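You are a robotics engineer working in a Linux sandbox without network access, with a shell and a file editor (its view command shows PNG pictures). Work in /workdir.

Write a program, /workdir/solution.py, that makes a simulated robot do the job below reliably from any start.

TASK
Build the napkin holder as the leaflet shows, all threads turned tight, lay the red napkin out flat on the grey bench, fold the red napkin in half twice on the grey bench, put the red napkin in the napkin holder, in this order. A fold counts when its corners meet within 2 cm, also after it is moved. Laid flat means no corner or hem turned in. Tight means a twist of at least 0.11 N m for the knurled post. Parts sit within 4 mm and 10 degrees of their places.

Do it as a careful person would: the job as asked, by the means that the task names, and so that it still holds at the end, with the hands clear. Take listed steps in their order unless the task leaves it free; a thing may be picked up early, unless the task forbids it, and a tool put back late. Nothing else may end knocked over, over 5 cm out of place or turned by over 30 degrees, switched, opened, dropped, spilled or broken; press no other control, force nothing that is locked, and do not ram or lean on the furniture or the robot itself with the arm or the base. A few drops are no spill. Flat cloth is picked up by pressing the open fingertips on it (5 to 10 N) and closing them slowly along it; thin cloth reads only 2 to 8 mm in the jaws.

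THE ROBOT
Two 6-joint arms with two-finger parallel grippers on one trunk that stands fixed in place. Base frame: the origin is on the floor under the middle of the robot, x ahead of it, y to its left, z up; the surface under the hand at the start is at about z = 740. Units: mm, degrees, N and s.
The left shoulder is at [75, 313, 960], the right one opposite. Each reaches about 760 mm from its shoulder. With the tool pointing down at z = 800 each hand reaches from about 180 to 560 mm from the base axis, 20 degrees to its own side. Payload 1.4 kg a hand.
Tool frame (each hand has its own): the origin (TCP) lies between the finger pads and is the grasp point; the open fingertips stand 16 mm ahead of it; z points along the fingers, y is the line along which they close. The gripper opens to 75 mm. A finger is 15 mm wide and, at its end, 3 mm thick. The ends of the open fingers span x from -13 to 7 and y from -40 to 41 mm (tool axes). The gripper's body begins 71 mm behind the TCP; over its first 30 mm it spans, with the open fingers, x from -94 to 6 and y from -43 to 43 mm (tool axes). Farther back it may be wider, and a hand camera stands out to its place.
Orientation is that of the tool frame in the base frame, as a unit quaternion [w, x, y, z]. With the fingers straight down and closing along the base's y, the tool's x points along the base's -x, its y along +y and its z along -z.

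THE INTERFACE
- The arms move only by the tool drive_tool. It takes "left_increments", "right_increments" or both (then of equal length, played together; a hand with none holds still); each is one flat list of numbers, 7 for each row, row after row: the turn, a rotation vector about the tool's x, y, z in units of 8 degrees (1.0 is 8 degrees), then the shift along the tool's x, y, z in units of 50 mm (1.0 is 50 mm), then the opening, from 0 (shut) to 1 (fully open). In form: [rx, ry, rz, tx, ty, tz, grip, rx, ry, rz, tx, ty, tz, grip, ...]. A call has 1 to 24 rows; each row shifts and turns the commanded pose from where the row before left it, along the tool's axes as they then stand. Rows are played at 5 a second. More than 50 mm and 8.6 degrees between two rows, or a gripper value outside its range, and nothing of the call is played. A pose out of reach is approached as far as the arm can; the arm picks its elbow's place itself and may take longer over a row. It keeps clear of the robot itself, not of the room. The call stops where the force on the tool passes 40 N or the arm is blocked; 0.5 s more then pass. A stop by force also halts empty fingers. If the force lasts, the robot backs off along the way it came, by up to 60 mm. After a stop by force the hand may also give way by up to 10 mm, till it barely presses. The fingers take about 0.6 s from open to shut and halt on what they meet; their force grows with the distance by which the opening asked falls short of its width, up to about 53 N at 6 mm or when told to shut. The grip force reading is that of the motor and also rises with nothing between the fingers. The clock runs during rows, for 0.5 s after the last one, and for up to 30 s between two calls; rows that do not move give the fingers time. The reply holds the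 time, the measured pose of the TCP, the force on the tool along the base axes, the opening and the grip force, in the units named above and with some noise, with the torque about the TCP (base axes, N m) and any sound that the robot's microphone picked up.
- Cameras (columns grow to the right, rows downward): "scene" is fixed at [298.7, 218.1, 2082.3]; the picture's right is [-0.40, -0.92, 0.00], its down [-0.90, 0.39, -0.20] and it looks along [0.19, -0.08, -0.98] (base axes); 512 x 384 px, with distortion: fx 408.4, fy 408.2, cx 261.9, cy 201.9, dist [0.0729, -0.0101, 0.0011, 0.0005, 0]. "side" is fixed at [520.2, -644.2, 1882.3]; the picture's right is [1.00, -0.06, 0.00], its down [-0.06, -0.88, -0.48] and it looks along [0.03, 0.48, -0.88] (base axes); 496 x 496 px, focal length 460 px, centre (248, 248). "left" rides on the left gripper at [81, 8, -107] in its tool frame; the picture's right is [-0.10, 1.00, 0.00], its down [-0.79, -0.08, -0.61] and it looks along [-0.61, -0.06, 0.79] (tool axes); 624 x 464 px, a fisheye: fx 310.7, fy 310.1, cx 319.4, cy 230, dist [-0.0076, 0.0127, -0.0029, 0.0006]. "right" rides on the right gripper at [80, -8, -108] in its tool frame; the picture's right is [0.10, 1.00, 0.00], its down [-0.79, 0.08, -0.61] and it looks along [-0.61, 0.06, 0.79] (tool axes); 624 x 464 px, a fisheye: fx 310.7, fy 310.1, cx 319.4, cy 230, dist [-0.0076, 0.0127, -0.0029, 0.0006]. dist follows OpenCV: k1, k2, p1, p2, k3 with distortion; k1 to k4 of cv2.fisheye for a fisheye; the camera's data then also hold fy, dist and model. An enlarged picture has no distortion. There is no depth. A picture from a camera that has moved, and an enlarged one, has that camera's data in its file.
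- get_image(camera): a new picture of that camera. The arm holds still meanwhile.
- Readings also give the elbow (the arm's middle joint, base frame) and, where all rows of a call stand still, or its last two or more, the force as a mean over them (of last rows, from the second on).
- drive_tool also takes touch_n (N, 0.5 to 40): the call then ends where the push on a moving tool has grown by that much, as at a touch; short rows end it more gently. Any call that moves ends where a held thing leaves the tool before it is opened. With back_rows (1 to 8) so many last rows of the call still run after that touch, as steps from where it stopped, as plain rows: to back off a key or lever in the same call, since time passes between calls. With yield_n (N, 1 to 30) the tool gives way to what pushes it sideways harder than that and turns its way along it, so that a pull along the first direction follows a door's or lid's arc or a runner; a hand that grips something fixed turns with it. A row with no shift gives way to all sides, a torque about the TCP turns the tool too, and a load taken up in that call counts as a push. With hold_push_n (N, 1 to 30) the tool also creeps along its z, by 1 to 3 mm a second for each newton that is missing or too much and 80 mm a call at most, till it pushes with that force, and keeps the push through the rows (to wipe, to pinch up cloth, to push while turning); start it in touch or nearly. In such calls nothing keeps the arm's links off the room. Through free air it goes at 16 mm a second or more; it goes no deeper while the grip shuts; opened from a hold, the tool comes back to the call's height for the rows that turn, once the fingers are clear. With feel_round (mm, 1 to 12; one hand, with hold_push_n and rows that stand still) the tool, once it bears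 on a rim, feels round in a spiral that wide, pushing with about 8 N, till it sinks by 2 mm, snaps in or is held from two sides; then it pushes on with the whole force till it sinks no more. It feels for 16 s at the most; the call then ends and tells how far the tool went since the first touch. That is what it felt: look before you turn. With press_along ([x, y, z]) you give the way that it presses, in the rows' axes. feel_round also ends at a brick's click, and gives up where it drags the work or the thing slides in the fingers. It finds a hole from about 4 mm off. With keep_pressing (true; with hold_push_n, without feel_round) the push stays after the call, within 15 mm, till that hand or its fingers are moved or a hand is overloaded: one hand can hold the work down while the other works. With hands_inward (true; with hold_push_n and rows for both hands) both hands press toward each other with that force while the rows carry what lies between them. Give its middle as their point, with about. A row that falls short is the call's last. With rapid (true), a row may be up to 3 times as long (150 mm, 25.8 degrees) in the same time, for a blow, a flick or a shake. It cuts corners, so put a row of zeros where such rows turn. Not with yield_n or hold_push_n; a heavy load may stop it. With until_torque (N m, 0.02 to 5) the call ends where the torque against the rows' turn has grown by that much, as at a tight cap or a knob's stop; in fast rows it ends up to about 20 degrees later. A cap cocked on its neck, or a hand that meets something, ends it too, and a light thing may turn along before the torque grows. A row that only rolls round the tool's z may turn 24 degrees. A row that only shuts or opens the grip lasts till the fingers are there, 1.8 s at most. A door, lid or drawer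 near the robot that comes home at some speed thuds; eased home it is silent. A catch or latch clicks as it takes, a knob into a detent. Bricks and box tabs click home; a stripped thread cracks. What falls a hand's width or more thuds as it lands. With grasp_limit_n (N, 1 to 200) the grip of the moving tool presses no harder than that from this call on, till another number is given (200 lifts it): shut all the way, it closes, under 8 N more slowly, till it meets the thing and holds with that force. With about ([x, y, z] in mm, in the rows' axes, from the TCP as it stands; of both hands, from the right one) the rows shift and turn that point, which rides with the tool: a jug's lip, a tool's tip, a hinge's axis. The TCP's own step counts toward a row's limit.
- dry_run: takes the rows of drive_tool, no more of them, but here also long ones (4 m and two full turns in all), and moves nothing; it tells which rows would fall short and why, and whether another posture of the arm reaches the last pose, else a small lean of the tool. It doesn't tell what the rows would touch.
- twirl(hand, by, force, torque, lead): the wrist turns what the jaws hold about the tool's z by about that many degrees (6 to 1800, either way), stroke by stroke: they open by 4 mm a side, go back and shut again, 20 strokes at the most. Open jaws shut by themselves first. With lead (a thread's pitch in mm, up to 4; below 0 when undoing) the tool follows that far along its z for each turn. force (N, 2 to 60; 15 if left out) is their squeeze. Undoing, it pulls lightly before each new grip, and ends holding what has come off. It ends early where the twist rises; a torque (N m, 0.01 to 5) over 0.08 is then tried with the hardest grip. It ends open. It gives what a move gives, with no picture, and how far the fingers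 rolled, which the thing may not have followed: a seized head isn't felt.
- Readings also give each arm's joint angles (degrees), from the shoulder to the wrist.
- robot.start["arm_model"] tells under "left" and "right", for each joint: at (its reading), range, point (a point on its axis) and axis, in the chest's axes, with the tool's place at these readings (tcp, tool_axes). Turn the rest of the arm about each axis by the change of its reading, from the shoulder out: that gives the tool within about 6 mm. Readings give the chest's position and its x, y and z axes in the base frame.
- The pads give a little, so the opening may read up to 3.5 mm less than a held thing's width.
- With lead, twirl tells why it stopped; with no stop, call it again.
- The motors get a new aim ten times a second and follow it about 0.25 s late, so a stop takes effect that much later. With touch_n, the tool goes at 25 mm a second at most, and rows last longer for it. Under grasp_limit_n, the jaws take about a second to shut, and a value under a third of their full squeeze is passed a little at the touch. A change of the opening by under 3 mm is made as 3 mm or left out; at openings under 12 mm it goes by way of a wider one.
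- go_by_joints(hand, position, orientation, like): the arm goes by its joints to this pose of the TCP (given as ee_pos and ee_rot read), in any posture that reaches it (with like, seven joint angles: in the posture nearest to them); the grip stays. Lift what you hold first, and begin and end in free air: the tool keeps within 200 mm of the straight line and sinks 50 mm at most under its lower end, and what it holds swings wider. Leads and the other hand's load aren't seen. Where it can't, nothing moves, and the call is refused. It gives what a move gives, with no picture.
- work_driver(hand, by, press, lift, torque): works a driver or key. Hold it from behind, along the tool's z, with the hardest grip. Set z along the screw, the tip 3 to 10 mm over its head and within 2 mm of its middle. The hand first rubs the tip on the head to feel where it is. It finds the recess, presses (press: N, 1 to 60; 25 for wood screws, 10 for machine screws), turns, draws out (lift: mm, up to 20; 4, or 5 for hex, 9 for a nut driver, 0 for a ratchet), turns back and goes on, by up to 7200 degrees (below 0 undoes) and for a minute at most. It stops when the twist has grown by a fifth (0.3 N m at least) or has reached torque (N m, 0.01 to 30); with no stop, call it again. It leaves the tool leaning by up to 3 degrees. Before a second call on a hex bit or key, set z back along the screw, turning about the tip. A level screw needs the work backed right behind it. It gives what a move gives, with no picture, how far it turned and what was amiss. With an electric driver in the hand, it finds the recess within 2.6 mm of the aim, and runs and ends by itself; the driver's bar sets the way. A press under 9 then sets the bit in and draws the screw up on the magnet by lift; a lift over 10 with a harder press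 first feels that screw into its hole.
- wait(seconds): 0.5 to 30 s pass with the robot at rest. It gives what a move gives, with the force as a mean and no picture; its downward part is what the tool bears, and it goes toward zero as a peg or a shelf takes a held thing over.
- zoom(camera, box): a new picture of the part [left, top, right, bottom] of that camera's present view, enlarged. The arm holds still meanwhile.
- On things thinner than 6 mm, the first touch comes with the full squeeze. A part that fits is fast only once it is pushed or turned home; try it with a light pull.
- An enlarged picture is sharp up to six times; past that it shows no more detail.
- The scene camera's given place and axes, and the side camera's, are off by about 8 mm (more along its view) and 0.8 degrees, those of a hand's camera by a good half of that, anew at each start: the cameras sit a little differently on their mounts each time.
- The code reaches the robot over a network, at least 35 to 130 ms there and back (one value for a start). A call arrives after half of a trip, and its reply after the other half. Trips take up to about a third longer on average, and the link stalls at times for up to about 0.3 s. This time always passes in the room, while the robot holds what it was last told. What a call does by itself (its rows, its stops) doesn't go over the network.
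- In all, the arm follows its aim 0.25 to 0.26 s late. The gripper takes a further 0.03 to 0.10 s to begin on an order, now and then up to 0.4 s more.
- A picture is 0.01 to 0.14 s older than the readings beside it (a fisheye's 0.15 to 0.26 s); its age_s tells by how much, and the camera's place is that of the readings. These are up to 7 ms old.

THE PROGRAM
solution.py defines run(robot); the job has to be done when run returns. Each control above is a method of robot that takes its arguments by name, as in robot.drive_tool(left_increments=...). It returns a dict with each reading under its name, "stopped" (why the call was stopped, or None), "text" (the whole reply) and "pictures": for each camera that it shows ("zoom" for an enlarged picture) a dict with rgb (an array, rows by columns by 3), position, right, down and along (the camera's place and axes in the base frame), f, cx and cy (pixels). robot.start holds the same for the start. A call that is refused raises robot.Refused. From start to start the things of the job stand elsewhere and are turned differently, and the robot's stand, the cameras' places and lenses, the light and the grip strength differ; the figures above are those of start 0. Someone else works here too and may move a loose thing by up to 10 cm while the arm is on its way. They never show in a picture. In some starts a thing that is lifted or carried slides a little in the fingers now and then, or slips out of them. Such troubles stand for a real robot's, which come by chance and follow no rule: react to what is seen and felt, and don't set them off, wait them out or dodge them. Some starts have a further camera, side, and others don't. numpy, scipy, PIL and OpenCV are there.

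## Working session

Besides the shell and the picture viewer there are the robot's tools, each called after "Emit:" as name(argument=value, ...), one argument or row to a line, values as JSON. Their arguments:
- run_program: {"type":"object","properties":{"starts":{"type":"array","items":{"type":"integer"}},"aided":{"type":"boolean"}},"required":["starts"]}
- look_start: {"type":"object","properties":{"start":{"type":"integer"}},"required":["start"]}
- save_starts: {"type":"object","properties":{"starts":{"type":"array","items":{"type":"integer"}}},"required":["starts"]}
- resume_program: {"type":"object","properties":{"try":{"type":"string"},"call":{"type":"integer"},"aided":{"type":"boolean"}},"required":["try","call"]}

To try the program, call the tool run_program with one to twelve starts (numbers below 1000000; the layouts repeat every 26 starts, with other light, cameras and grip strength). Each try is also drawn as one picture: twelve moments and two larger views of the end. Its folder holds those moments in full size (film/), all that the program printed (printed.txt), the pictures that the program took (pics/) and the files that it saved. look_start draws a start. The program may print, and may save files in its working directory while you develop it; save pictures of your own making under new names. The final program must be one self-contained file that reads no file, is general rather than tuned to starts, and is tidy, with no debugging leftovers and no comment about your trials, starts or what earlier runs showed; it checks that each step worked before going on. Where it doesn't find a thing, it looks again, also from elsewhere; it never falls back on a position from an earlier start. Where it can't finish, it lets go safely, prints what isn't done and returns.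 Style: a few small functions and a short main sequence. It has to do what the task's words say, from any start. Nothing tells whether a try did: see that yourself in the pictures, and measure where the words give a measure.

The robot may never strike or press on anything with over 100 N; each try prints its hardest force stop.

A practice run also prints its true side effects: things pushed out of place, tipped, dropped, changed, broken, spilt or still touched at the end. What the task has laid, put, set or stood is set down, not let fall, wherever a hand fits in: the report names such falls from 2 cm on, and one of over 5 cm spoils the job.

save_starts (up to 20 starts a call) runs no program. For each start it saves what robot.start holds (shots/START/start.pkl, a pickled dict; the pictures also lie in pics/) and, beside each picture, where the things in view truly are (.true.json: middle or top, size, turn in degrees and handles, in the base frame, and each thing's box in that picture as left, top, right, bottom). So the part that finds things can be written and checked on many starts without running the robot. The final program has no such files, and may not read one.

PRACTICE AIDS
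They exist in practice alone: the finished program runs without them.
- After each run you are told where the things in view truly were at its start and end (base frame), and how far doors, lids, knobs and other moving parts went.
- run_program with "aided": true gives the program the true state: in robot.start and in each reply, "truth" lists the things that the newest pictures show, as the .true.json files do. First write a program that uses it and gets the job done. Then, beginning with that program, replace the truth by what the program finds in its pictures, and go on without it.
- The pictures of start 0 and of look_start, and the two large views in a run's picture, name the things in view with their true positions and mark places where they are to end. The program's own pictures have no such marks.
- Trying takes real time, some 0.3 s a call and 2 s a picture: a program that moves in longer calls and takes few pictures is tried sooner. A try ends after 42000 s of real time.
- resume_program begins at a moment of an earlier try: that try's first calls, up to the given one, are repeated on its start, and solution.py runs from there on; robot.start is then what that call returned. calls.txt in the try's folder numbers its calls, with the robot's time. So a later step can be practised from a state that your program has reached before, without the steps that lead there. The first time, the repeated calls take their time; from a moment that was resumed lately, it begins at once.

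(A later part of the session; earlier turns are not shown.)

```bash
cd /workdir && cat > dev/railfail.py <<'EOF'
# true rail pose relative to the nearest seat, per call, for calls near the holder
from util import *
c=calls(sys.argv[1]); a,b=int(sys.argv[2]),int(sys.argv[3])
H=None; last=None
for i,(k,arg,r) in enumerate(c[:b]):
    if 'right_ee_pos' in r: last=r
    T=r.get('truth',[])
    h=[t for t in T if t['name']=='napkin holder' and 'centre' in t]
    if h: H=flat_pose(*h[0]['centre'][:2],h[0]['yaw']); hy=h[0]['yaw']
    if i<a: continue
    t=[t for t in T if t['name']=='wire rail' and 'centre' in t]
    t=sorted(t,key=lambda t:norm(np.array(t['centre'])-last['right_ee_pos']))[:1]
    if not t: print(i,k); continue
    t=t[0]; p=carry(inv(H),t['centre']); p[0]=abs(p[0])-131; p[2]-=42
    hand=carry(inv(H),last['right_ee_pos'])
    print(i,k[:4],{k[0]:len(v)//7 for k,v in arg.items() if 'incr' in k},p.round(1),'yaw',round((t['yaw']-hy+45)%90-45,1),'tilt',t['tilt'],'hand',hand.round(1),'F',np.round(last['right_wrist_force']),r.get('heard',''),H[:2,3].round())
EOF
grep -n "push rail\|press\|Trying\|checkpoint\|heard" runs/055_start15/log.txt | sed -n 1,60p | cut -c1-170; python3 - <<'EOF'
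import sys; sys.path.insert(0,'/workdir/dev')
from util import *
c=calls('055_start15')
for k,a,r in c[400:420]:
    print(k, list(r.get('pictures',{}).keys()), [t for t in r.get('truth',[]) if t['name']=='wire rail'][:1]); break
EOF
```

```text
6:[checkpoint fit a post: call 27]
12:[checkpoint fit a post: call 42]
17:[checkpoint fit a post: call 57]
37:[checkpoint fit a post: call 145]
42:[checkpoint fit a post: call 161]
67:[checkpoint fit a rail: call 261]
73:[checkpoint fit a rail: call 279]
80:   push rail [0 0 0] [-1.8  0.  -0.6 -0.   0.3 -0. ] [5.6 0.6 3.4] 0.6 err [ 0.2 -0.  -2. ] tilt 0/2
81:   press 8 [-2.4  1.1 -2.3  0.2  0.4  0.1] [-2.3 -1.7  8.6] 
82:   [303 heard] snap
83:   press 14 [-1.8  0.7 -5.   0.1  0.3 -0. ] [-3.7 -0.7 15. ] snap
93:[checkpoint fit a rail: call 320]
99:[checkpoint fit a rail: call 337]
106:   push rail [0 0 0] [-0.9  1.4  0.4  0.4  0.3  0.2] [-0.1 -0.4  2.4] 1.2 err [-4.2  6.9 -1.5] tilt 0/3
107:   press 8 [-4.5  0.4 -4.4  0.5  1.1  0.2] [-0.8 -1.2  4.2] 
108:   press 14 [-5.5  0.8 -5.4  0.5  1.1  0.2] [-2.  -2.  11.8] 
109:   press 20 [-45.2  17.4 -29.5   6.2   8.3  -1.6] [ 0.3 -1.6  3.8] 
110:Trying again: a rail does not snap in.
111:[checkpoint fit a rail: call 363]
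122:   push rail [0 0 0] [-5.6  4.2 -3.6  1.2  1.   0. ] [-1.5 -0.1  0.3] -3.5 err [-26.8   3.7 -18. ] tilt 2/66
123:   press 8 [-13.5  11.9 -17.1   4.1   3.1   0.1] [-1.   0.  -0.4] 
124:Trying again: a rail does not snap in.
125:[checkpoint fit a rail: call 396]
136:   push rail [0 0 0] [-4.9  4.4 -4.3  1.3  1.1 -0.2] [-0.1 -0.9  1. ] -4.0 err [-25.8   5.1 -16. ] tilt 2/63
137:   press 8 [-14.   12.1 -17.3   4.4   3.2   0.1] [-1.2 -0.6 -1.3] 
138:Trying again: a rail does not snap in.
139:[checkpoint fit a rail: call 426]
155:[checkpoint fit a rail: call 467]
159:Trying again: the right hand cannot reach [ 334. -130.  896.].
160:[checkpoint fit a rail: call 471]
169:Trying again: the right hand does not see the rail.
170:[checkpoint fit a rail: call 487]
180:[checkpoint fit a rail: call 511]
188:   push rail [0 0 0] [ 4.4 -2.5 -1.1 -0.8 -0.8 -0.2] [-0.1 -0.5  1.1] -0.7 err [ 23.4   1.6 -13.2] tilt 1/78
189:   press 8 [ 16.2  -8.7 -12.6  -2.6  -3.5  -0. ] [-0.5 -0.6 -0.1] 
190:Trying again: a rail does not snap in.
191:[checkpoint fit a rail: call 532]
206:[checkpoint fit a rail: call 573]
212:[checkpoint fit a rail: call 588]
219:   push rail [0 0 0] [-1.9  0.3 -0.3  0.   0.5  0. ] [0.2 0.5 0.1] -0.2 err [-5.1  0.2 -1.6] tilt 1/1
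220:   [614 heard] snap
221:   press 8 [-1.8  0.5 -1.8  0.   0.7  0.1] [-1.3  0.4  5.9] snap
231:[checkpoint fit a name plate: call 634]
256:Trying again: a name plate does not go into its seat.
257:[checkpoint fit a name plate: call 787]
275:[checkpoint built: call 847]
zoom ['zoom'] [{'name': 'wire rail', 'centre': [187.0, -488.0, 965.0], 'size': [6.0, 168.0, 59.0], 'yaw': -160.0, 'tilt': 66, 'foot_top_z': [917.0, 1014.0]}]
```

```bash
cd /workdir/dev && python3 railfail.py 055_start15 345 362 | cut -c1-170; echo; python3 railfail.py 055_start15 290 305 | cut -c1-170; sed -n 100,106p ../runs/055_start15/log.txt
```

```text
345 driv {'r': 1} [-2.8 -9.7 32. ] yaw 1.0 tilt 3 hand [-130.6   -2.9   92.4] F [-1.  0. -1.]  [ 477. -351.]
346 get_ {} [-2.8 -9.7 32. ] yaw 1.0 tilt 3 hand [-130.6   -2.9   92.4] F [-1.  0. -1.]  [ 477. -351.]
347 zoom {} [-2.8 -9.7 32. ] yaw 1.0 tilt 3 hand [-130.6   -2.9   92.4] F [-1.  0. -1.]  [ 477. -351.]
348 driv {'r': 1} [ 2.3 -9.7 21. ] yaw 1.0 tilt 3 hand [-135.6   -1.5   80.6] F [ 0. -0.  1.]  [ 477. -351.]
349 driv {'r': 1} [  2.5 -10.7  20. ] yaw 1.0 tilt 4 hand [-135.5   -3.5   80.2] F [-2. -1.  0.]  [ 477. -351.]
350 driv {'r': 1} [ -0.4 -11.3  21. ] yaw 1.0 tilt 4 hand [-132.3   -3.4   80.8] F [ 4.  1. -3.]  [ 477. -351.]
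351 driv {'r': 1} [ -0.4 -11.3  21. ] yaw 1.0 tilt 4 hand [-133.2   -4.2   80.3] F [ 2.  0. -1.]  [ 477. -351.]
352 driv {'r': 1} [ -0.4 -11.3  21. ] yaw 1.0 tilt 4 hand [-133.2   -4.3   80.6] F [ 1.  0. -2.]  [ 477. -351.]
353 get_ {} [ -0.4 -11.3  21. ] yaw 1.0 tilt 4 hand [-133.2   -4.3   80.6] F [ 1.  0. -2.]  [ 477. -351.]
354 zoom {} [ -0.4 -11.3  21. ] yaw 1.0 tilt 4 hand [-133.2   -4.3   80.6] F [ 1.  0. -2.]  [ 477. -351.]
355 driv {'r': 1} [ 1.3 -9.9 18. ] yaw 1.0 tilt 4 hand [-134.8   -2.    77.1] F [ 0. -0.  0.]  [ 477. -351.]
356 driv {'r': 1} [  0.5 -11.1  18. ] yaw 1.0 tilt 4 hand [-134.3   -2.7   76.9] F [-1. -2.  0.]  [ 477. -351.]
357 driv {'r': 1} [ -0.4 -11.3  18. ] yaw 1.0 tilt 4 hand [-133.5   -3.    77.6] F [-0. -1.  0.]  [ 477. -351.]
358 driv {'r': 1} [ -0.4 -11.3  18. ] yaw 1.0 tilt 4 hand [-132.9   -3.2   77.6] F [-0.  1. -1.]  [ 477. -351.]
359 driv {'r': 6} [ -0.6 -10.3   3. ] yaw 1.0 tilt 3 hand [-133.4   -2.3   62.6] F [-0. -0.  2.]  [ 477. -351.]
360 driv {'r': 6} [  0.5 -11.1   0. ] yaw 1.0 tilt 4 hand [-136.2   -3.4   57.8] F [-1. -1.  4.]  [ 477. -351.]
361 driv {'r': 6} [  1.5 -10.9   0. ] yaw 1.0 tilt 4 hand [-137.3   -3.    56.8] F [-2. -2. 12.]  [ 477. -351.]

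290 get_ {} [-0.6  0.1 30. ] yaw 0.0 tilt 2 hand [129.9  -4.6  93.5] F [ 3.  0. -1.]  [ 477. -352.]
291 zoom {} [-0.6  0.1 30. ] yaw 0.0 tilt 2 hand [129.9  -4.6  93.5] F [ 3.  0. -1.]  [ 477. -352.]
292 driv {'r': 2} [-4.3  1.9 19. ] yaw 0.0 tilt 2 hand [126.5  -3.1  81.8] F [1. 1. 0.]  [ 477. -352.]
293 driv {'r': 1} [-1.2  2.3 18. ] yaw 0.0 tilt 2 hand [129.3  -1.4  80.7] F [ 2. -1.  0.]  [ 477. -352.]
294 driv {'r': 1} [-2.4  1.5 18. ] yaw 0.0 tilt 1 hand [129.   -1.5  80.6] F [-10.  -2.   0.]  [ 477. -352.]
295 driv {'r': 1} [-1.4  1.3 19. ] yaw 0.0 tilt 1 hand [129.5  -2.4  82.1] F [-3. -1.  0.]  [ 477. -352.]
296 get_ {} [-1.4  1.3 19. ] yaw 0.0 tilt 1 hand [129.5  -2.4  82.1] F [-3. -1.  0.]  [ 477. -352.]
297 zoom {} [-1.4  1.3 19. ] yaw 0.0 tilt 1 hand [129.5  -2.4  82.1] F [-3. -1.  0.]  [ 477. -352.]
298 driv {'r': 1} [-4.5  0.9 12. ] yaw 0.0 tilt 1 hand [126.8  -2.2  75.8] F [5. 1. 0.]  [ 477. -352.]
299 driv {'r': 1} [-3.3  1.7 13. ] yaw 0.0 tilt 1 hand [127.4  -1.3  76.3] F [ 5. -0. -0.]  [ 477. -352.]
300 driv {'r': 1} [-1.4  1.3 15. ] yaw 0.0 tilt 1 hand [129.5  -1.6  78.2] F [ 9.  2. -1.]  [ 477. -352.]
301 driv {'r': 6} [-1.4  1.3  1. ] yaw 0.0 tilt 2 hand [127.8  -1.5  62.4] F [6. 1. 3.]  [ 477. -352.]
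302 driv {'r': 6} [-1.4  1.3  0. ] yaw 0.0 tilt 2 hand [127.3  -0.6  60.7] F [-2. -2.  9.]  [ 477. -352.]
303 driv {'r': 6} [-0.6  0.1  0. ] yaw 0.0 tilt 0 hand [127.6  -1.9  58. ] F [-4. -1. 15.] snap [ 477. -351.]
304 driv {'r': 5} [-0.6  0.1  0. ] yaw 0.0 tilt 0 hand [129.9  -3.4  62.4] F [10.  1. -1.]  [ 477. -351.]
   t46 swung 0 [-108, -158, -159, -140, -141, -123, -99, -81, -63, 0, -48, -75, -93, -111, -132, -153, -165, -174, -168]
   t47 rail 0.91 a0
   t48 holder 1.00
   t49 seat [1.  0.9 1. ]
   t50 holder 0.99
   t51 seat [1.  0.9 1. ]
   push rail [0 0 0] [-0.9  1.4  0.4  0.4  0.3  0.2] [-0.1 -0.4  2.4] 1.2 err [-4.2  6.9 -1.5] tilt 0/3
```

```bash
cd /workdir && cat dev/t.sh; sh dev/t.sh 3 520 055_start15 46-51
```

```text
#!/bin/bash
# t.sh RUN cols size first last | RUN:n ... : montage of trace pictures
python3 - "$@" <<'PY'
import sys,os; sys.path.insert(0,'/workdir/dev')
from util import *
import glob
cols,size=int(sys.argv[1]),int(sys.argv[2]); ims=[];lab=[]
for a in sys.argv[3:]:
    if '_start' in a: run=a; continue
    lo,_,hi=a.partition('-')
    for n in range(int(lo),int(hi or lo)+1):
        p=f'/workdir/runs/{run}/t{n:03d}.jpg'
        if not os.path.exists(p): continue
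        im=np.array(Image.open(p).convert('RGB')); k=size/max(im.shape[:2]); ims.append(cv2.resize(im,None,fx=k,fy=k,interpolation=cv2.INTER_AREA)); lab.append(run.split('start')[1])
mont(ims,'/workdir/a.png',cols,1,lab)
PY
```

View /workdir/a.png

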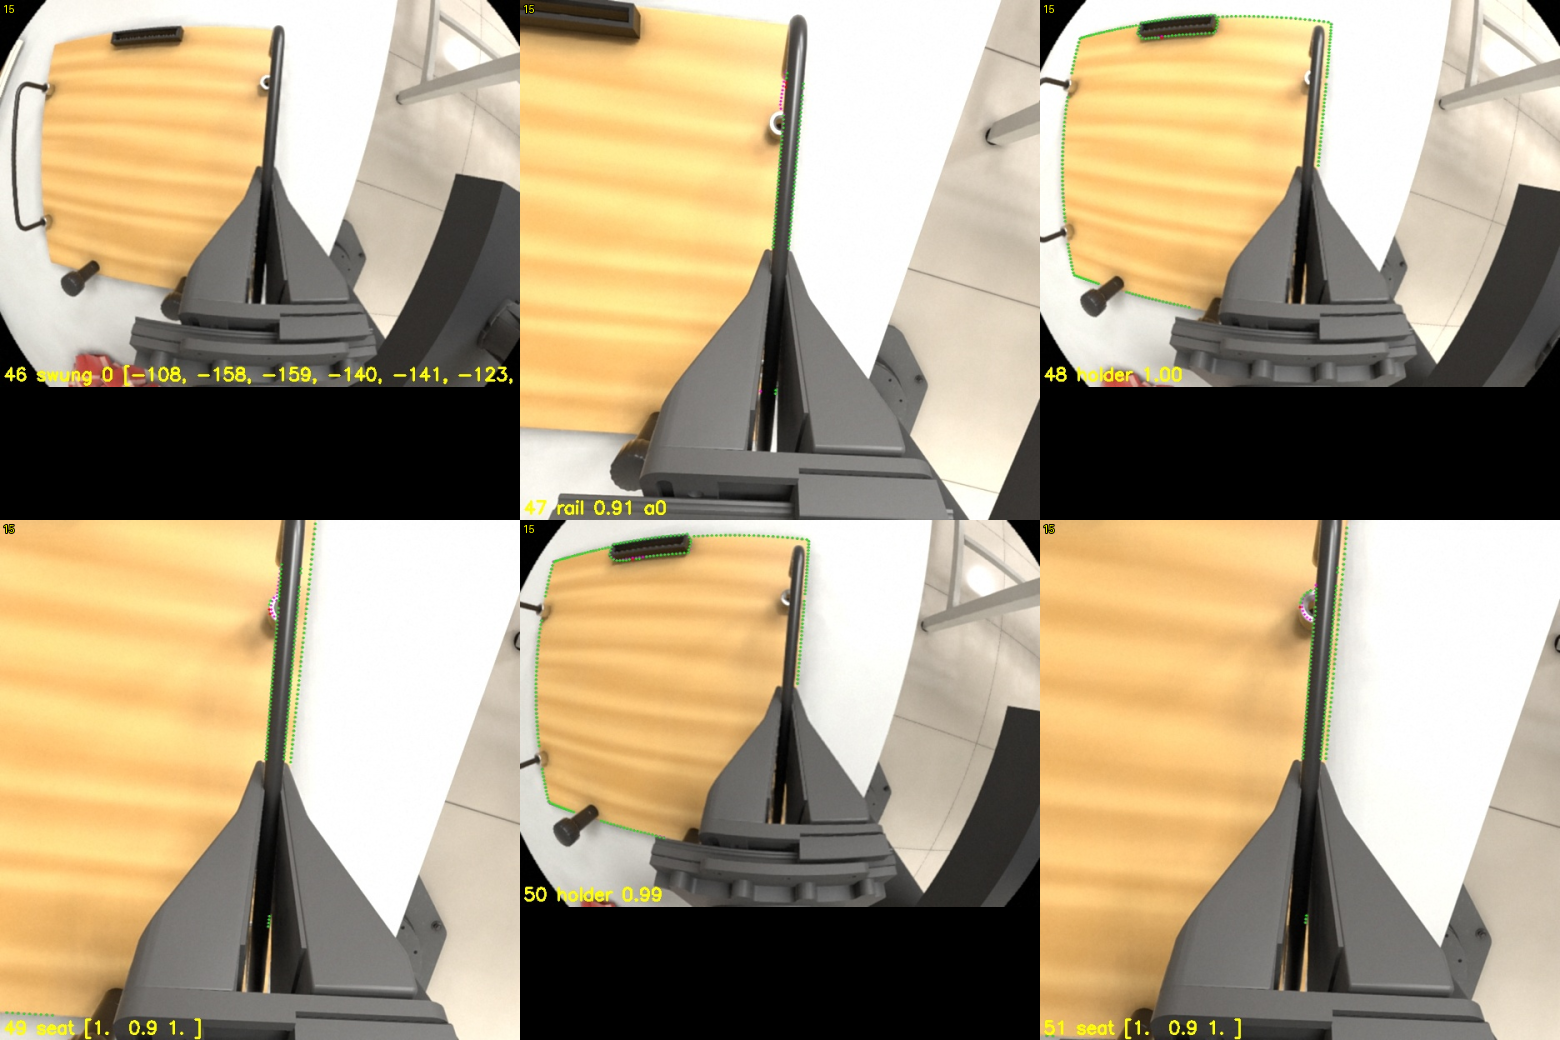

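```bash
cd /workdir && PYTHONPATH=dev python3 - <<'EOF'
from sub import sub
sub('a_vision.py', """                keep &= (found[:, 9] == index) | (gap > (1.5 if solid.look else 3.0) / self.view.focal[0])""",
"""                margin = np.where(found[:, 10] == LOOKS.index(solid.look), -0.4, 1.5) if solid.look else 3.0
                keep &= (found[:, 9] == index) | (gap > margin / self.view.focal[0])""")
s=open('src/f_assemble.py').read()
a=s.index('def swung('); b=s.index('def check_grasp')
s=s[:a]+'''def swung(rail, view):
    """The pose of a held rail, which may have swung round its bar and slid along it between the fingers."""
    light = np.log(cv2.GaussianBlur(view.rgb.astype(np.float32), (0, 0), 1).mean(-1) + 20)
    thin = np.clip(cv2.morphologyEx(light, cv2.MORPH_BLACKHAT, disc(17)) / 0.5, 0, 1) - 0.55
    for solid in gripper(view.width):
        cv2.fillConvexPoly(thin, cv2.convexHull(np.int32(view.project(carry(view.tool, solid.points)))), 0)
    wire = np.concatenate([np.linspace(a, b, int(norm(b - a) / 2), endpoint=False) for a, b in zip(WIRE, WIRE[1:])])

    def merit(change):
        cells = view.project(carry(changed(change), wire))
        cells = cells[view.inside(cells)]
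        cells = cells[np.unique(cells // 7 @ (1, 1000), return_index=True)[1]]
        return thin[cells[:, 1].round().astype(int), cells[:, 0].round().astype(int)].sum() - norm(np.divide(change, (6, 5, 5)).clip(-2.5, 2.5))

    def changed(change):
        return rail.pose @ shift(0, change[1], 56) @ turn(X, change[2]) @ turn(Y, change[0]) @ shift(z=-56)

    return changed(max(box(range(-135, 136, 3), range(-15, 16, 3), (0, -6, 6)), key=merit))


'''+s[b:]
open('src/f_assemble.py','w').write(s)
sub('e_parts.py', """def rail_kind():
    bend = np.radians(np.linspace(0, 90, 5))
    half = np.r_[[[0, SOCKET_Y, 0]], np.c_[0 * bend, SOCKET_Y - 14 + 14 * np.cos(bend), 42 + 14 * np.sin(bend)]]
    wire = np.r_[half, half[::-1] * [1, -1, 1]]
    solids = [Solid(rod(a, b, 2.9, 10), "dark") for a, b in zip(wire, wire[1:])]""",
"""def rail_wire():
    bend = np.radians(np.linspace(0, 90, 5))
    half = np.r_[[[0, SOCKET_Y, 0]], np.c_[0 * bend, SOCKET_Y - 14 + 14 * np.cos(bend), 42 + 14 * np.sin(bend)]]
    return np.r_[half, half[::-1] * [1, -1, 1]]


WIRE = rail_wire()


def rail_kind():
    solids = [Solid(rod(a, b, 2.9, 10), "dark") for a, b in zip(WIRE, WIRE[1:])]""")
EOF
python3 build.py >/dev/null; cat > dev/swings.py <<'EOF'
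# replay swung+match on first hand picture after each checkpoint where a rail is held
from util import *
import glob,re,time
ims=[];lab=[]
for run in sys.argv[1:]:
    c=calls(run)
    for n in sorted(int(re.findall(r'ck_(\d+)',f)[0]) for f in glob.glob(f'/workdir/runs/{run}/ck_*.pkl')):
        room=ck(run,n)
        for h in room.rig.hands:
            if h.part is None or h.part.kind is not RAIL: continue
            last=None
            for i in range(n,min(len(c),n+40)):
                k,a,r=c[i]
                if 'left_ee_pos' in r: h.update(r)
                if k=='get_image' and a['camera']==h.name and 2<h.width<8:
                    v=h.mounted(View(r['pictures'][h.name])); part=h.part; part.pose=h.pose@h.grasp; before=part.pose
                    t=[t for t in r['truth'] if t['name']=='wire rail' and 'centre' in t]
                    if not t: break
                    t=min(t,key=lambda t:norm(t['centre']-part.middle))
                    t0=time.time(); part.pose=swung(part,v); dt=time.time()-t0; mid=part.pose
                    share,found=match(room,part,v,(2,0.5,2),(3,5,3),h.pose)
                    e=lambda P:(carry(P,RAIL.middle)-t['centre']-room.off)@before[:3,:3]
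                    tl=lambda P:round(np.degrees(np.arccos(P[2,2])))
                    ch=untwist(inv(before@shift(z=56))@mid@shift(z=56))
                    print(run[9:],i,h.name[0],'chg',ch[[4,1,3]].round(),'err',e(before).round(),e(found).round(),'tilt',tl(before),tl(mid),tl(found),'true',t['tilt'],'%.2f %.1fs'%(share,dt))
                    s=Sight(v,[v.pose],[found],RAIL.solids,[([v.tool],gripper(v.width))]); s.search(2)
                    ims.append(draw([s])); lab.append(f'{run[9:]} {i}')
                    break
pickle.dump((ims,lab),open('/tmp/sw.pk','wb'))
EOF
cd dev; python3 swings.py 055_start15 055_start19 055_start21 055_start7 2>&1 | cut -c1-150
```

```text
15 261 l chg [ 0. -3.  0.] err [-2.  3.  0.] [-2.  1.  1.] tilt 2 2 3 true 2 0.97 0.3s
15 282 r chg [ 3. -3.  6.] err [ 1. -3. -1.] [-0. -3. -1.] tilt 1 7 5 true 1 0.94 0.3s
15 320 l chg [-3. -3.  0.] err [-3.  3.  1.] [-2.  1.  1.] tilt 1 2 2 true 1 0.82 0.3s
15 340 r chg [ 0. -3. -0.] err [-2.  6. -3.] [-2.  3. -3.] tilt 1 1 0 true 2 0.84 0.3s
15 370 r chg [-72.  -9.  -5.] err [-22.  11. -21.] [ 3. -0. -1.] tilt 31 72 70 true 66 0.99 0.3s
15 403 r chg [-69. -15.   0.] err [-22.  12. -18.] [ 2. -2. -1.] tilt 25 69 70 true 66 1.00 0.3s
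15 433 r chg [-60.  -6.  -5.] err [-21.  12. -17.] [ 2.  2. -4.] tilt 24 60 60 true 64 1.00 0.3s
15 470 l chg [-0. -0.  0.] err [ 4. -1.  3.] [ 5. -0.  3.] tilt 22 22 22 true 21 0.71 0.3s
15 480 l chg [111.   3.   0.] err [-26.   0. -23.] [-51.   3.  14.] tilt 168 81 80 true 91 0.71 0.3s
15 494 l chg [-84.   3.   0.] err [-27.  -1. -21.] [-0.  1.  3.] tilt 166 83 82 true 91 0.80 0.3s
15 513 r chg [-69.  -0.  -5.] err [-24.   2. -12.] [1. 3. 3.] tilt 0 69 76 true 77 0.83 0.3s
15 539 r chg [-69.   0.  -5.] err [-23.  -2. -12.] [ 2. -1.  3.] tilt 30 73 79 true 79 0.91 0.3s
15 576 l chg [ 0.  0. -0.] err [-1. -5.  5.] [-1. -5.  5.] tilt 31 31 32 true 29 0.94 0.3s
15 590 r chg [ 0.  3. -0.] err [-4.  0. -1.] [-4.  1. -2.] tilt 0 0 1 true 1 1.00 0.3s
19 330 l chg [ 3. -3.  0.] err [ 0.  4. -0.] [-1.  3. -1.] tilt 1 2 2 true 2 0.97 0.3s
19 402 l chg [ -3. -15.  -0.] err [ 7. 28. -2.] [ 9. 12. -2.] tilt 83 80 81 true 90 0.86 0.3s
19 405 l chg [ 0. -0.  0.] err [ 2.  3. -1.] [ 1.  3. -1.] tilt 53 53 53 true 52 0.86 0.3s
19 421 r chg [ 0.  3. -0.] err [ 1. -6.  0.] [ 1. -2. -0.] tilt 1 1 1 true 1 0.94 0.3s
19 457 r chg [78. 15. -5.] err [ 21.  -7. -22.] [-5.  6. -0.] tilt 29 81 83 true 78 0.96 0.3s
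19 494 l chg [ 0.  0. -0.] err [ 7.  4. -2.] [ 8.  5. -2.] tilt 31 31 32 true 33 0.88 0.3s
19 512 r chg [-0. -6. -0.] err [ 3. -2. -3.] [ 3. -8. -3.] tilt 0 0 2 true 1 0.87 0.3s
19 547 r chg [ 3.  6. -6.] err [ 26.   5. -20.] [ 25.   8. -19.] tilt 13 7 7 true 67 0.93 0.3s
19 582 r chg [-0.  0.  0.] err [ 26.   8. -18.] [ 26.   8. -18.] tilt 8 8 7 true 67 0.80 0.3s
19 624 l chg [114.  -3.   0.] err [ 26.   5. -35.] [1. 2. 3.] tilt 110 4 4 true 5 0.93 0.3s
19 643 r chg [72.  3. -5.] err [ 22.  -5. -35.] [ -3.  -4. -17.] tilt 1 72 72 true 115 0.80 0.3s
19 652 r chg [ 6. -3. -0.] err [ 2. -2. -6.] [ 0. -2. -6.] tilt 106 112 113 true 116 0.98 0.3s
19 687 l chg [-81.   3.  -0.] err [2. 2. 2.] [28.  5. 24.] tilt 16 65 66 true 15 0.76 0.3s
19 697 l chg [87.  6. -5.] err [ 28.  -6. -22.] [ 1. -1.  2.] tilt 3 90 90 true 92 0.86 0.3s
19 720 r chg [-6.  3. -0.] err [ 0. -2. -0.] [ 3.  1. -1.] tilt 1 5 5 true 1 0.96 0.3s
19 774 r chg [-6. -3.  6.] err [-9. -7.  0.] [-6. -7. -0.] tilt 1 9 8 true 14 0.93 0.3s
19 813 l chg [-0.  0. -0.] err [3. 1. 3.] [3. 2. 3.] tilt 41 41 41 true 41 0.96 0.3s
19 831 r chg [-3. -3.  0.] err [-1. -0. -1.] [ 1. -3. -2.] tilt 1 4 5 true 2 0.98 0.3s
21 333 l chg [ 0.  0. -0.] err [-2. -3.  2.] [-2. -3.  2.] tilt 47 47 47 true 47 0.94 0.3s
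21 352 r chg [-0.  6. -6.] err [ 1. -3. -1.] [ 1. -1. -1.] tilt 0 6 4 true 4 0.93 0.3s
21 408 l chg [ 3.  0. -0.] err [-2.  6.  0.] [-3.  6. -0.] tilt 2 5 3 true 1 0.92 0.3s
21 427 r chg [-3. -3. -6.] err [-4. 13. -1.] [-3.  8. -2.] tilt 1 7 3 true 2 0.96 0.3s
21 471 r chg [-6. -3. -6.] err [ 5. 12. -2.] [ 7.  7. -3.] tilt 30 25 29 true 30 0.96 0.3s
21 515 r chg [-81.  -9.  -5.] err [-18.  13. -21.] [8. 3. 2.] tilt 32 82 78 true 70 1.00 0.3s
21 551 r chg [-78. -15.  -0.] err [-18.  16. -18.] [7. 2. 3.] tilt 26 78 78 true 70 0.99 0.3s
21 618 l chg [-3.  0.  0.] err [0. 2. 2.] [2. 2. 2.] tilt 48 46 47 true 47 0.98 0.3s
21 637 r chg [-0.  0.  0.] err [ 0. -2. -3.] [ 0. -3. -2.] tilt 1 1 1 true 2 1.00 0.3s
21 688 r chg [ 9. -6. -6.] err [8. 5. 2.] [ 4. -3.  2.] tilt 30 37 36 true 34 0.87 0.3s
21 724 r chg [ 6. -9. -0.] err [15.  0.  4.] [12. -9.  3.] tilt 31 32 30 true 35 0.70 0.3s
21 814 l chg [-0. -0. -0.] err [1. 2. 2.] [2. 2. 2.] tilt 40 40 40 true 40 0.98 0.3s
21 828 r chg [ 3. -6.  6.] err [-2.  5. -1.] [-3.  2. -0.] tilt 0 7 5 true 4 0.97 0.3s
21 861 r chg [ 9.  9. -6.] err [-18.  18. -19.] [-22.  24. -19.] tilt 0 11 9 true 72 0.94 0.3s
21 894 l chg [3. 6. 0.] err [-0. -1.  2.] [-1.  4.  2.] tilt 65 68 69 true 65 0.92 0.3s
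21 909 r chg [ 3. -6.  6.] err [ 0. -2. -1.] [-1. -6. -1.] tilt 0 7 5 true 1 0.97 0.3s
21 965 r chg [ 9.  3. -6.] err [ 6. 12.  1.] [ 2. 12.  1.] tilt 0 11 9 true 0 0.85 0.3s
7 276 l chg [-0. -3.  0.] err [0. 2. 2.] [0. 0. 2.] tilt 2 2 3 true 4 0.86 0.3s
7 295 r chg [-3. -6.  0.] err [-2.  7. -2.] [-0.  1. -3.] tilt 0 3 4 true 2 0.80 0.3s
7 355 l chg [-3. -6.  0.] err [-3.  2.  1.] [-2. -3.  1.] tilt 1 3 3 true 2 0.83 0.3s
7 374 r chg [-3. -6. -0.] err [-0.  7. -3.] [ 1.  0. -3.] tilt 1 3 3 true 2 0.86 0.3s
7 426 r chg [ 0. -6. -0.] err [-3. 18. -2.] [-3. 11. -2.] tilt 12 12 11 true 2 0.89 0.3s
7 429 r chg [-3.  9.  6.] err [  2. -12.   1.] [4. 0. 0.] tilt 0 7 4 true 5 0.93 0.3s
7 463 r chg [-6.  0.  6.] err [ -5. -14.  -4.] [ -2. -11.  -4.] tilt 17 12 12 true 11 0.91 0.3s
7 501 l chg [ 0. -0. -0.] err [ 0.  3. -1.] [ 1.  3. -1.] tilt 34 34 34 true 33 0.95 0.3s
7 520 r chg [-0.  3.  0.] err [ 2.  4. -5.] [ 3.  6. -6.] tilt 0 0 1 true 4 0.91 0.3s
7 553 r chg [ 0.  3. -6.] err [10. -6. -8.] [10. -5. -8.] tilt 7 7 7 true 23 0.82 0.3s
7 587 r chg [ -3. -15.   0.] err [ 14.  -6. -12.] [ 15. -21. -12.] tilt 10 12 12 true 37 0.85 0.3s
7 621 r chg [ -3. -12.  -6.] err [ 13.  -9. -11.] [ 15. -23. -10.] tilt 11 9 9 true 36 0.89 0.3s
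7 660 l chg [0. 3. 0.] err [-7. -1.  4.] [-6.  2.  3.] tilt 62 62 63 true 58 0.45 0.3s
7 676 r chg [ 3. -3. -0.] err [-0. -3. -1.] [-1. -6. -2.] tilt 0 3 4 true 5 0.96 0.3s
```

```bash
cd /workdir/dev && cat > pick.py <<'EOF'
from util import *
ims,lab=pickle.load(open('/tmp/sw.pk','rb'))
w=sys.argv[3:]; k=[i for i,l in enumerate(lab) if l.replace(' ','/') in w]
mont([ims[i] for i in k],'/workdir/a.png',int(sys.argv[1]),float(sys.argv[2]),[lab[i] for i in k])
EOF
python3 pick.py 3 0.8 15/480 19/687 19/547 21/861 7/587 19/512 21/965 21/427 15/282
```

```text
(no output)
```

View /workdir/a.png

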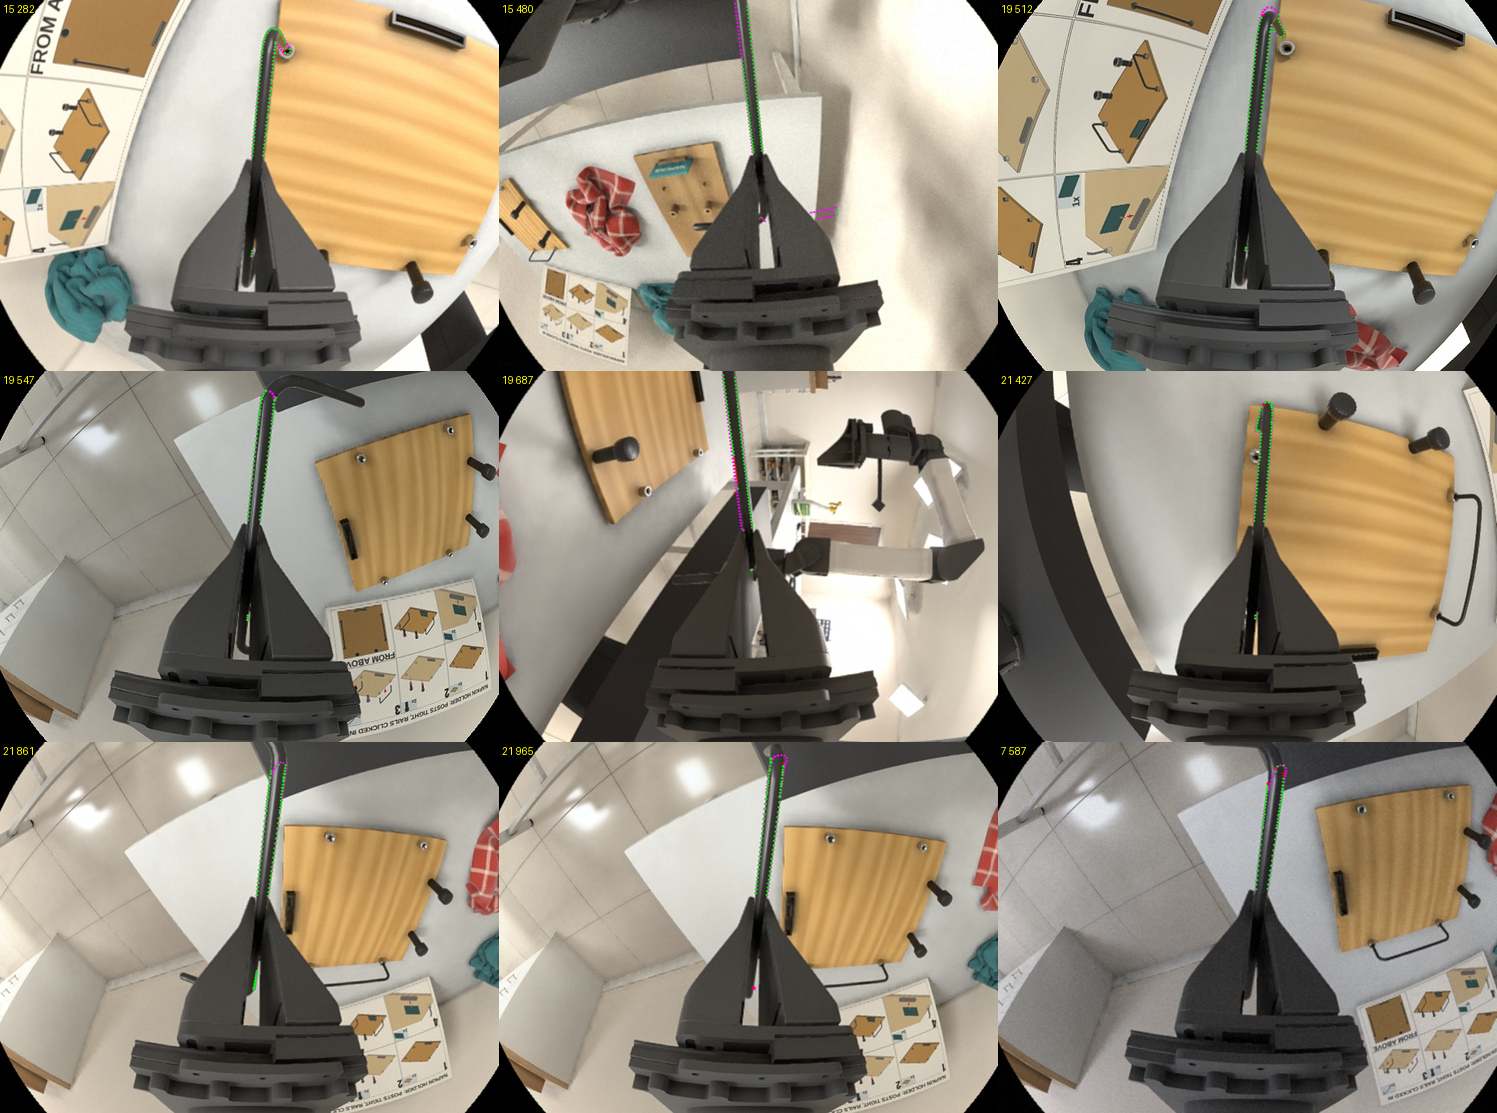

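```bash
cd /workdir/dev && grep -n "checkpoint fit a rail\|Trying" ../runs/055_start14/log.txt | head -8 | cut -c1-90;  grep -n "checkpoint fit a rail\|Trying" ../runs/055_start21/log.txt | head -24 | cut -c1-90
```

```text
66:[checkpoint fit a rail: call 271]
72:[checkpoint fit a rail: call 289]
91:[checkpoint fit a rail: call 321]
97:[checkpoint fit a rail: call 338]
116:Trying again: a rail does not snap in.
117:[checkpoint fit a rail: call 397]
145:Trying again: a rail does not snap in.
146:[checkpoint fit a rail: call 517]
12:Trying again: a post slipped out of the left hand.
26:Trying again: the right hand does not see the post.
81:Trying again: a rail slipped out of the left hand.
82:[checkpoint fit a rail: call 303]
94:[checkpoint fit a rail: call 330]
100:[checkpoint fit a rail: call 350]
121:[checkpoint fit a rail: call 408]
127:[checkpoint fit a rail: call 425]
143:Trying again: a rail does not snap in.
144:[checkpoint fit a rail: call 464]
164:Trying again: a rail does not snap in.
165:[checkpoint fit a rail: call 508]
178:Trying again: a rail does not snap in.
179:[checkpoint fit a rail: call 544]
195:Trying again: a rail slipped out of the left hand.
196:[checkpoint fit a rail: call 586]
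211:[checkpoint fit a rail: call 616]
217:[checkpoint fit a rail: call 635]
233:Trying again: a rail does not snap in.
234:[checkpoint fit a rail: call 681]
250:Trying again: a rail does not snap in.
251:[checkpoint fit a rail: call 717]
271:Trying again: a rail does not lie still.
272:[checkpoint fit a rail: call 756]
```

```bash
cd /workdir/dev && python3 railfail.py 055_start14 352 397 | grep -v "'r': 1}\|zoom\|get_" | cut -c1-130; echo;  python3 railfail.py 055_start21 440 464 | grep -v "'r': 1}\|zoom\|get_" | cut -c1-130; echo; python3 railfail.py 055_start21 650 681 | grep -v "'r': 1}\|zoom\|get_" | cut -c1-130
```

```text
356 driv {'r': 6} [ 0.7 -8.  12. ] yaw 0.0 tilt 0 hand [-130.8    1.8   77.4] F [ 2. -1.  6.]  [ 360. -298.]
364 driv {'r': 6} [-0.7 -8.3 12. ] yaw 1.0 tilt 1 hand [-128.8    0.4   77.1] F [-9. -0.  6.]  [ 360. -298.]
371 driv {'r': 6} [ 0.9 -5.7 13. ] yaw 1.0 tilt 1 hand [-130.2    3.9   77.1] F [ 3. -0.  5.]  [ 360. -298.]
375 driv {'r': 6} [ 1.7 -6.3 12. ] yaw 1.0 tilt 1 hand [-131.3    3.    77.2] F [8. 0. 5.]  [ 360. -298.]
382 driv {'r': 6} [ 2.1 -7.6 13. ] yaw 1.0 tilt 2 hand [-132.     1.3   77.4] F [-0. -2.  5.]  [ 360. -298.]
390 driv {'r': 6} [  0.5 -10.2   2. ] yaw 1.0 tilt 2 hand [-129.2   -1.9   67.2] F [-9. -2.  1.]  [ 360. -298.]
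391 driv {'r': 6} [ -0.8 -10.5  -1. ] yaw 1.0 tilt 1 hand [-128.1   -1.3   64.5] F [-0.  0.  8.]  [ 360. -298.]
392 driv {'r': 6} [ -0.8 -10.5  -1. ] yaw 1.0 tilt 1 hand [-128.3   -0.7   64. ] F [-1. -1. 12.]  [ 360. -298.]
393 driv {'r': 6} [ -0.8 -10.5  -1. ] yaw 1.0 tilt 1 hand [-127.9   -1.5   63.2] F [-3. -1. 16.]  [ 360. -298.]
394 driv {'r': 6} [ -0.8 -10.5  -1. ] yaw 1.0 tilt 1 hand [-127.3   -1.3   63.2] F [ 1. -0. 24.]  [ 360. -298.]
395 driv {'r': 6} [ -0.8 -10.5   0. ] yaw 1.0 tilt 2 hand [-125.    -3.4   61.5] F [ 1. -0. 28.]  [ 360. -298.]
396 driv {'r': 6} [ -1.4 -11.4   0. ] yaw 1.0 tilt 3 hand [-123.1   -4.7   58.6] F [ 3.  0. 34.]  [ 360. -298.]

448 driv {'r': 6} [-1.9  7.1 12. ] yaw 1.0 tilt 3 hand [-131.1   -2.1   77.8] F [-1. -4.  9.]  [ 429. -362.]
456 driv {'r': 6} [6.1 7.9 2. ] yaw 0.0 tilt 4 hand [-138.7   -1.1   68.2] F [ 1. -1.  2.]  [ 429. -363.]
457 driv {'r': 6} [6.1 7.9 1. ] yaw 0.0 tilt 5 hand [-138.9   -2.2   66.1] F [-1. -0.  4.]  [ 429. -363.]
458 driv {'r': 6} [7.  7.5 0. ] yaw 0.0 tilt 4 hand [-139.1   -3.2   64. ] F [-0. -0. 11.]  [ 429. -363.]
459 driv {'r': 6} [6.6 6.6 0. ] yaw 0.0 tilt 5 hand [-139.2   -4.5   63.1] F [ 1. -0. 16.]  [ 429. -363.]
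460 driv {'r': 6} [6.6 6.6 0. ] yaw 0.0 tilt 5 hand [-139.5   -4.    62.4] F [ 1. -0. 23.]  [ 429. -363.]
461 driv {'r': 6} [6.6 6.6 0. ] yaw 0.0 tilt 5 hand [-142.    -4.2   61.2] F [ 0. -0. 26.]  [ 429. -363.]
462 driv {'r': 6} [7.  7.5 0. ] yaw 0.0 tilt 4 hand [-143.7   -4.4   58.7] F [ 0. -0. 30.]  [ 429. -363.]
463 driv {'r': 6} [7.  7.5 0. ] yaw 0.0 tilt 4 hand [-144.    -4.9   57.9] F [ 1. -1. 37.]  [ 429. -363.]

659 driv {'r': 6} [ 3.6  2.5 12. ] yaw -2.0 tilt 0 hand [-132.4    4.5   79.8] F [-2. -0. 13.]  [ 429. -363.]
666 driv {'r': 6} [0.5 2.8 9. ] yaw -2.0 tilt 2 hand [-129.4    5.3   76.7] F [0. 1. 5.]  [ 429. -363.]
674 driv {'r': 6} [2.7 2.9 7. ] yaw -1.0 tilt 5 hand [-132.     6.    74.3] F [-2.  2.  5.]  [ 429. -363.]
675 driv {'r': 6} [2.7 2.9 7. ] yaw -1.0 tilt 5 hand [-132.4    6.2   73.5] F [ 2. -0. 10.]  [ 429. -363.]
676 driv {'r': 6} [2.7 2.9 7. ] yaw -1.0 tilt 5 hand [-132.9    6.4   73. ] F [ 0. -1. 15.]  [ 429. -363.]
677 driv {'r': 6} [1.8 3.3 7. ] yaw -1.0 tilt 5 hand [-133.4    5.8   72.1] F [-1.  0. 22.]  [ 429. -363.]
678 driv {'r': 6} [1.8 3.3 7. ] yaw -1.0 tilt 5 hand [-137.6    4.6   68.3] F [-1.  0. 26.]  [ 429. -363.]
679 driv {'r': 6} [1.4 2.4 7. ] yaw -1.0 tilt 4 hand [-136.5    4.6   66.8] F [ 0. -0. 30.]  [ 429. -363.]
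680 driv {'r': 6} [0.5 2.8 6. ] yaw -2.0 tilt 4 hand [-136.3    4.4   65.9] F [-3. -0. 36.]  [ 429. -363.]
```

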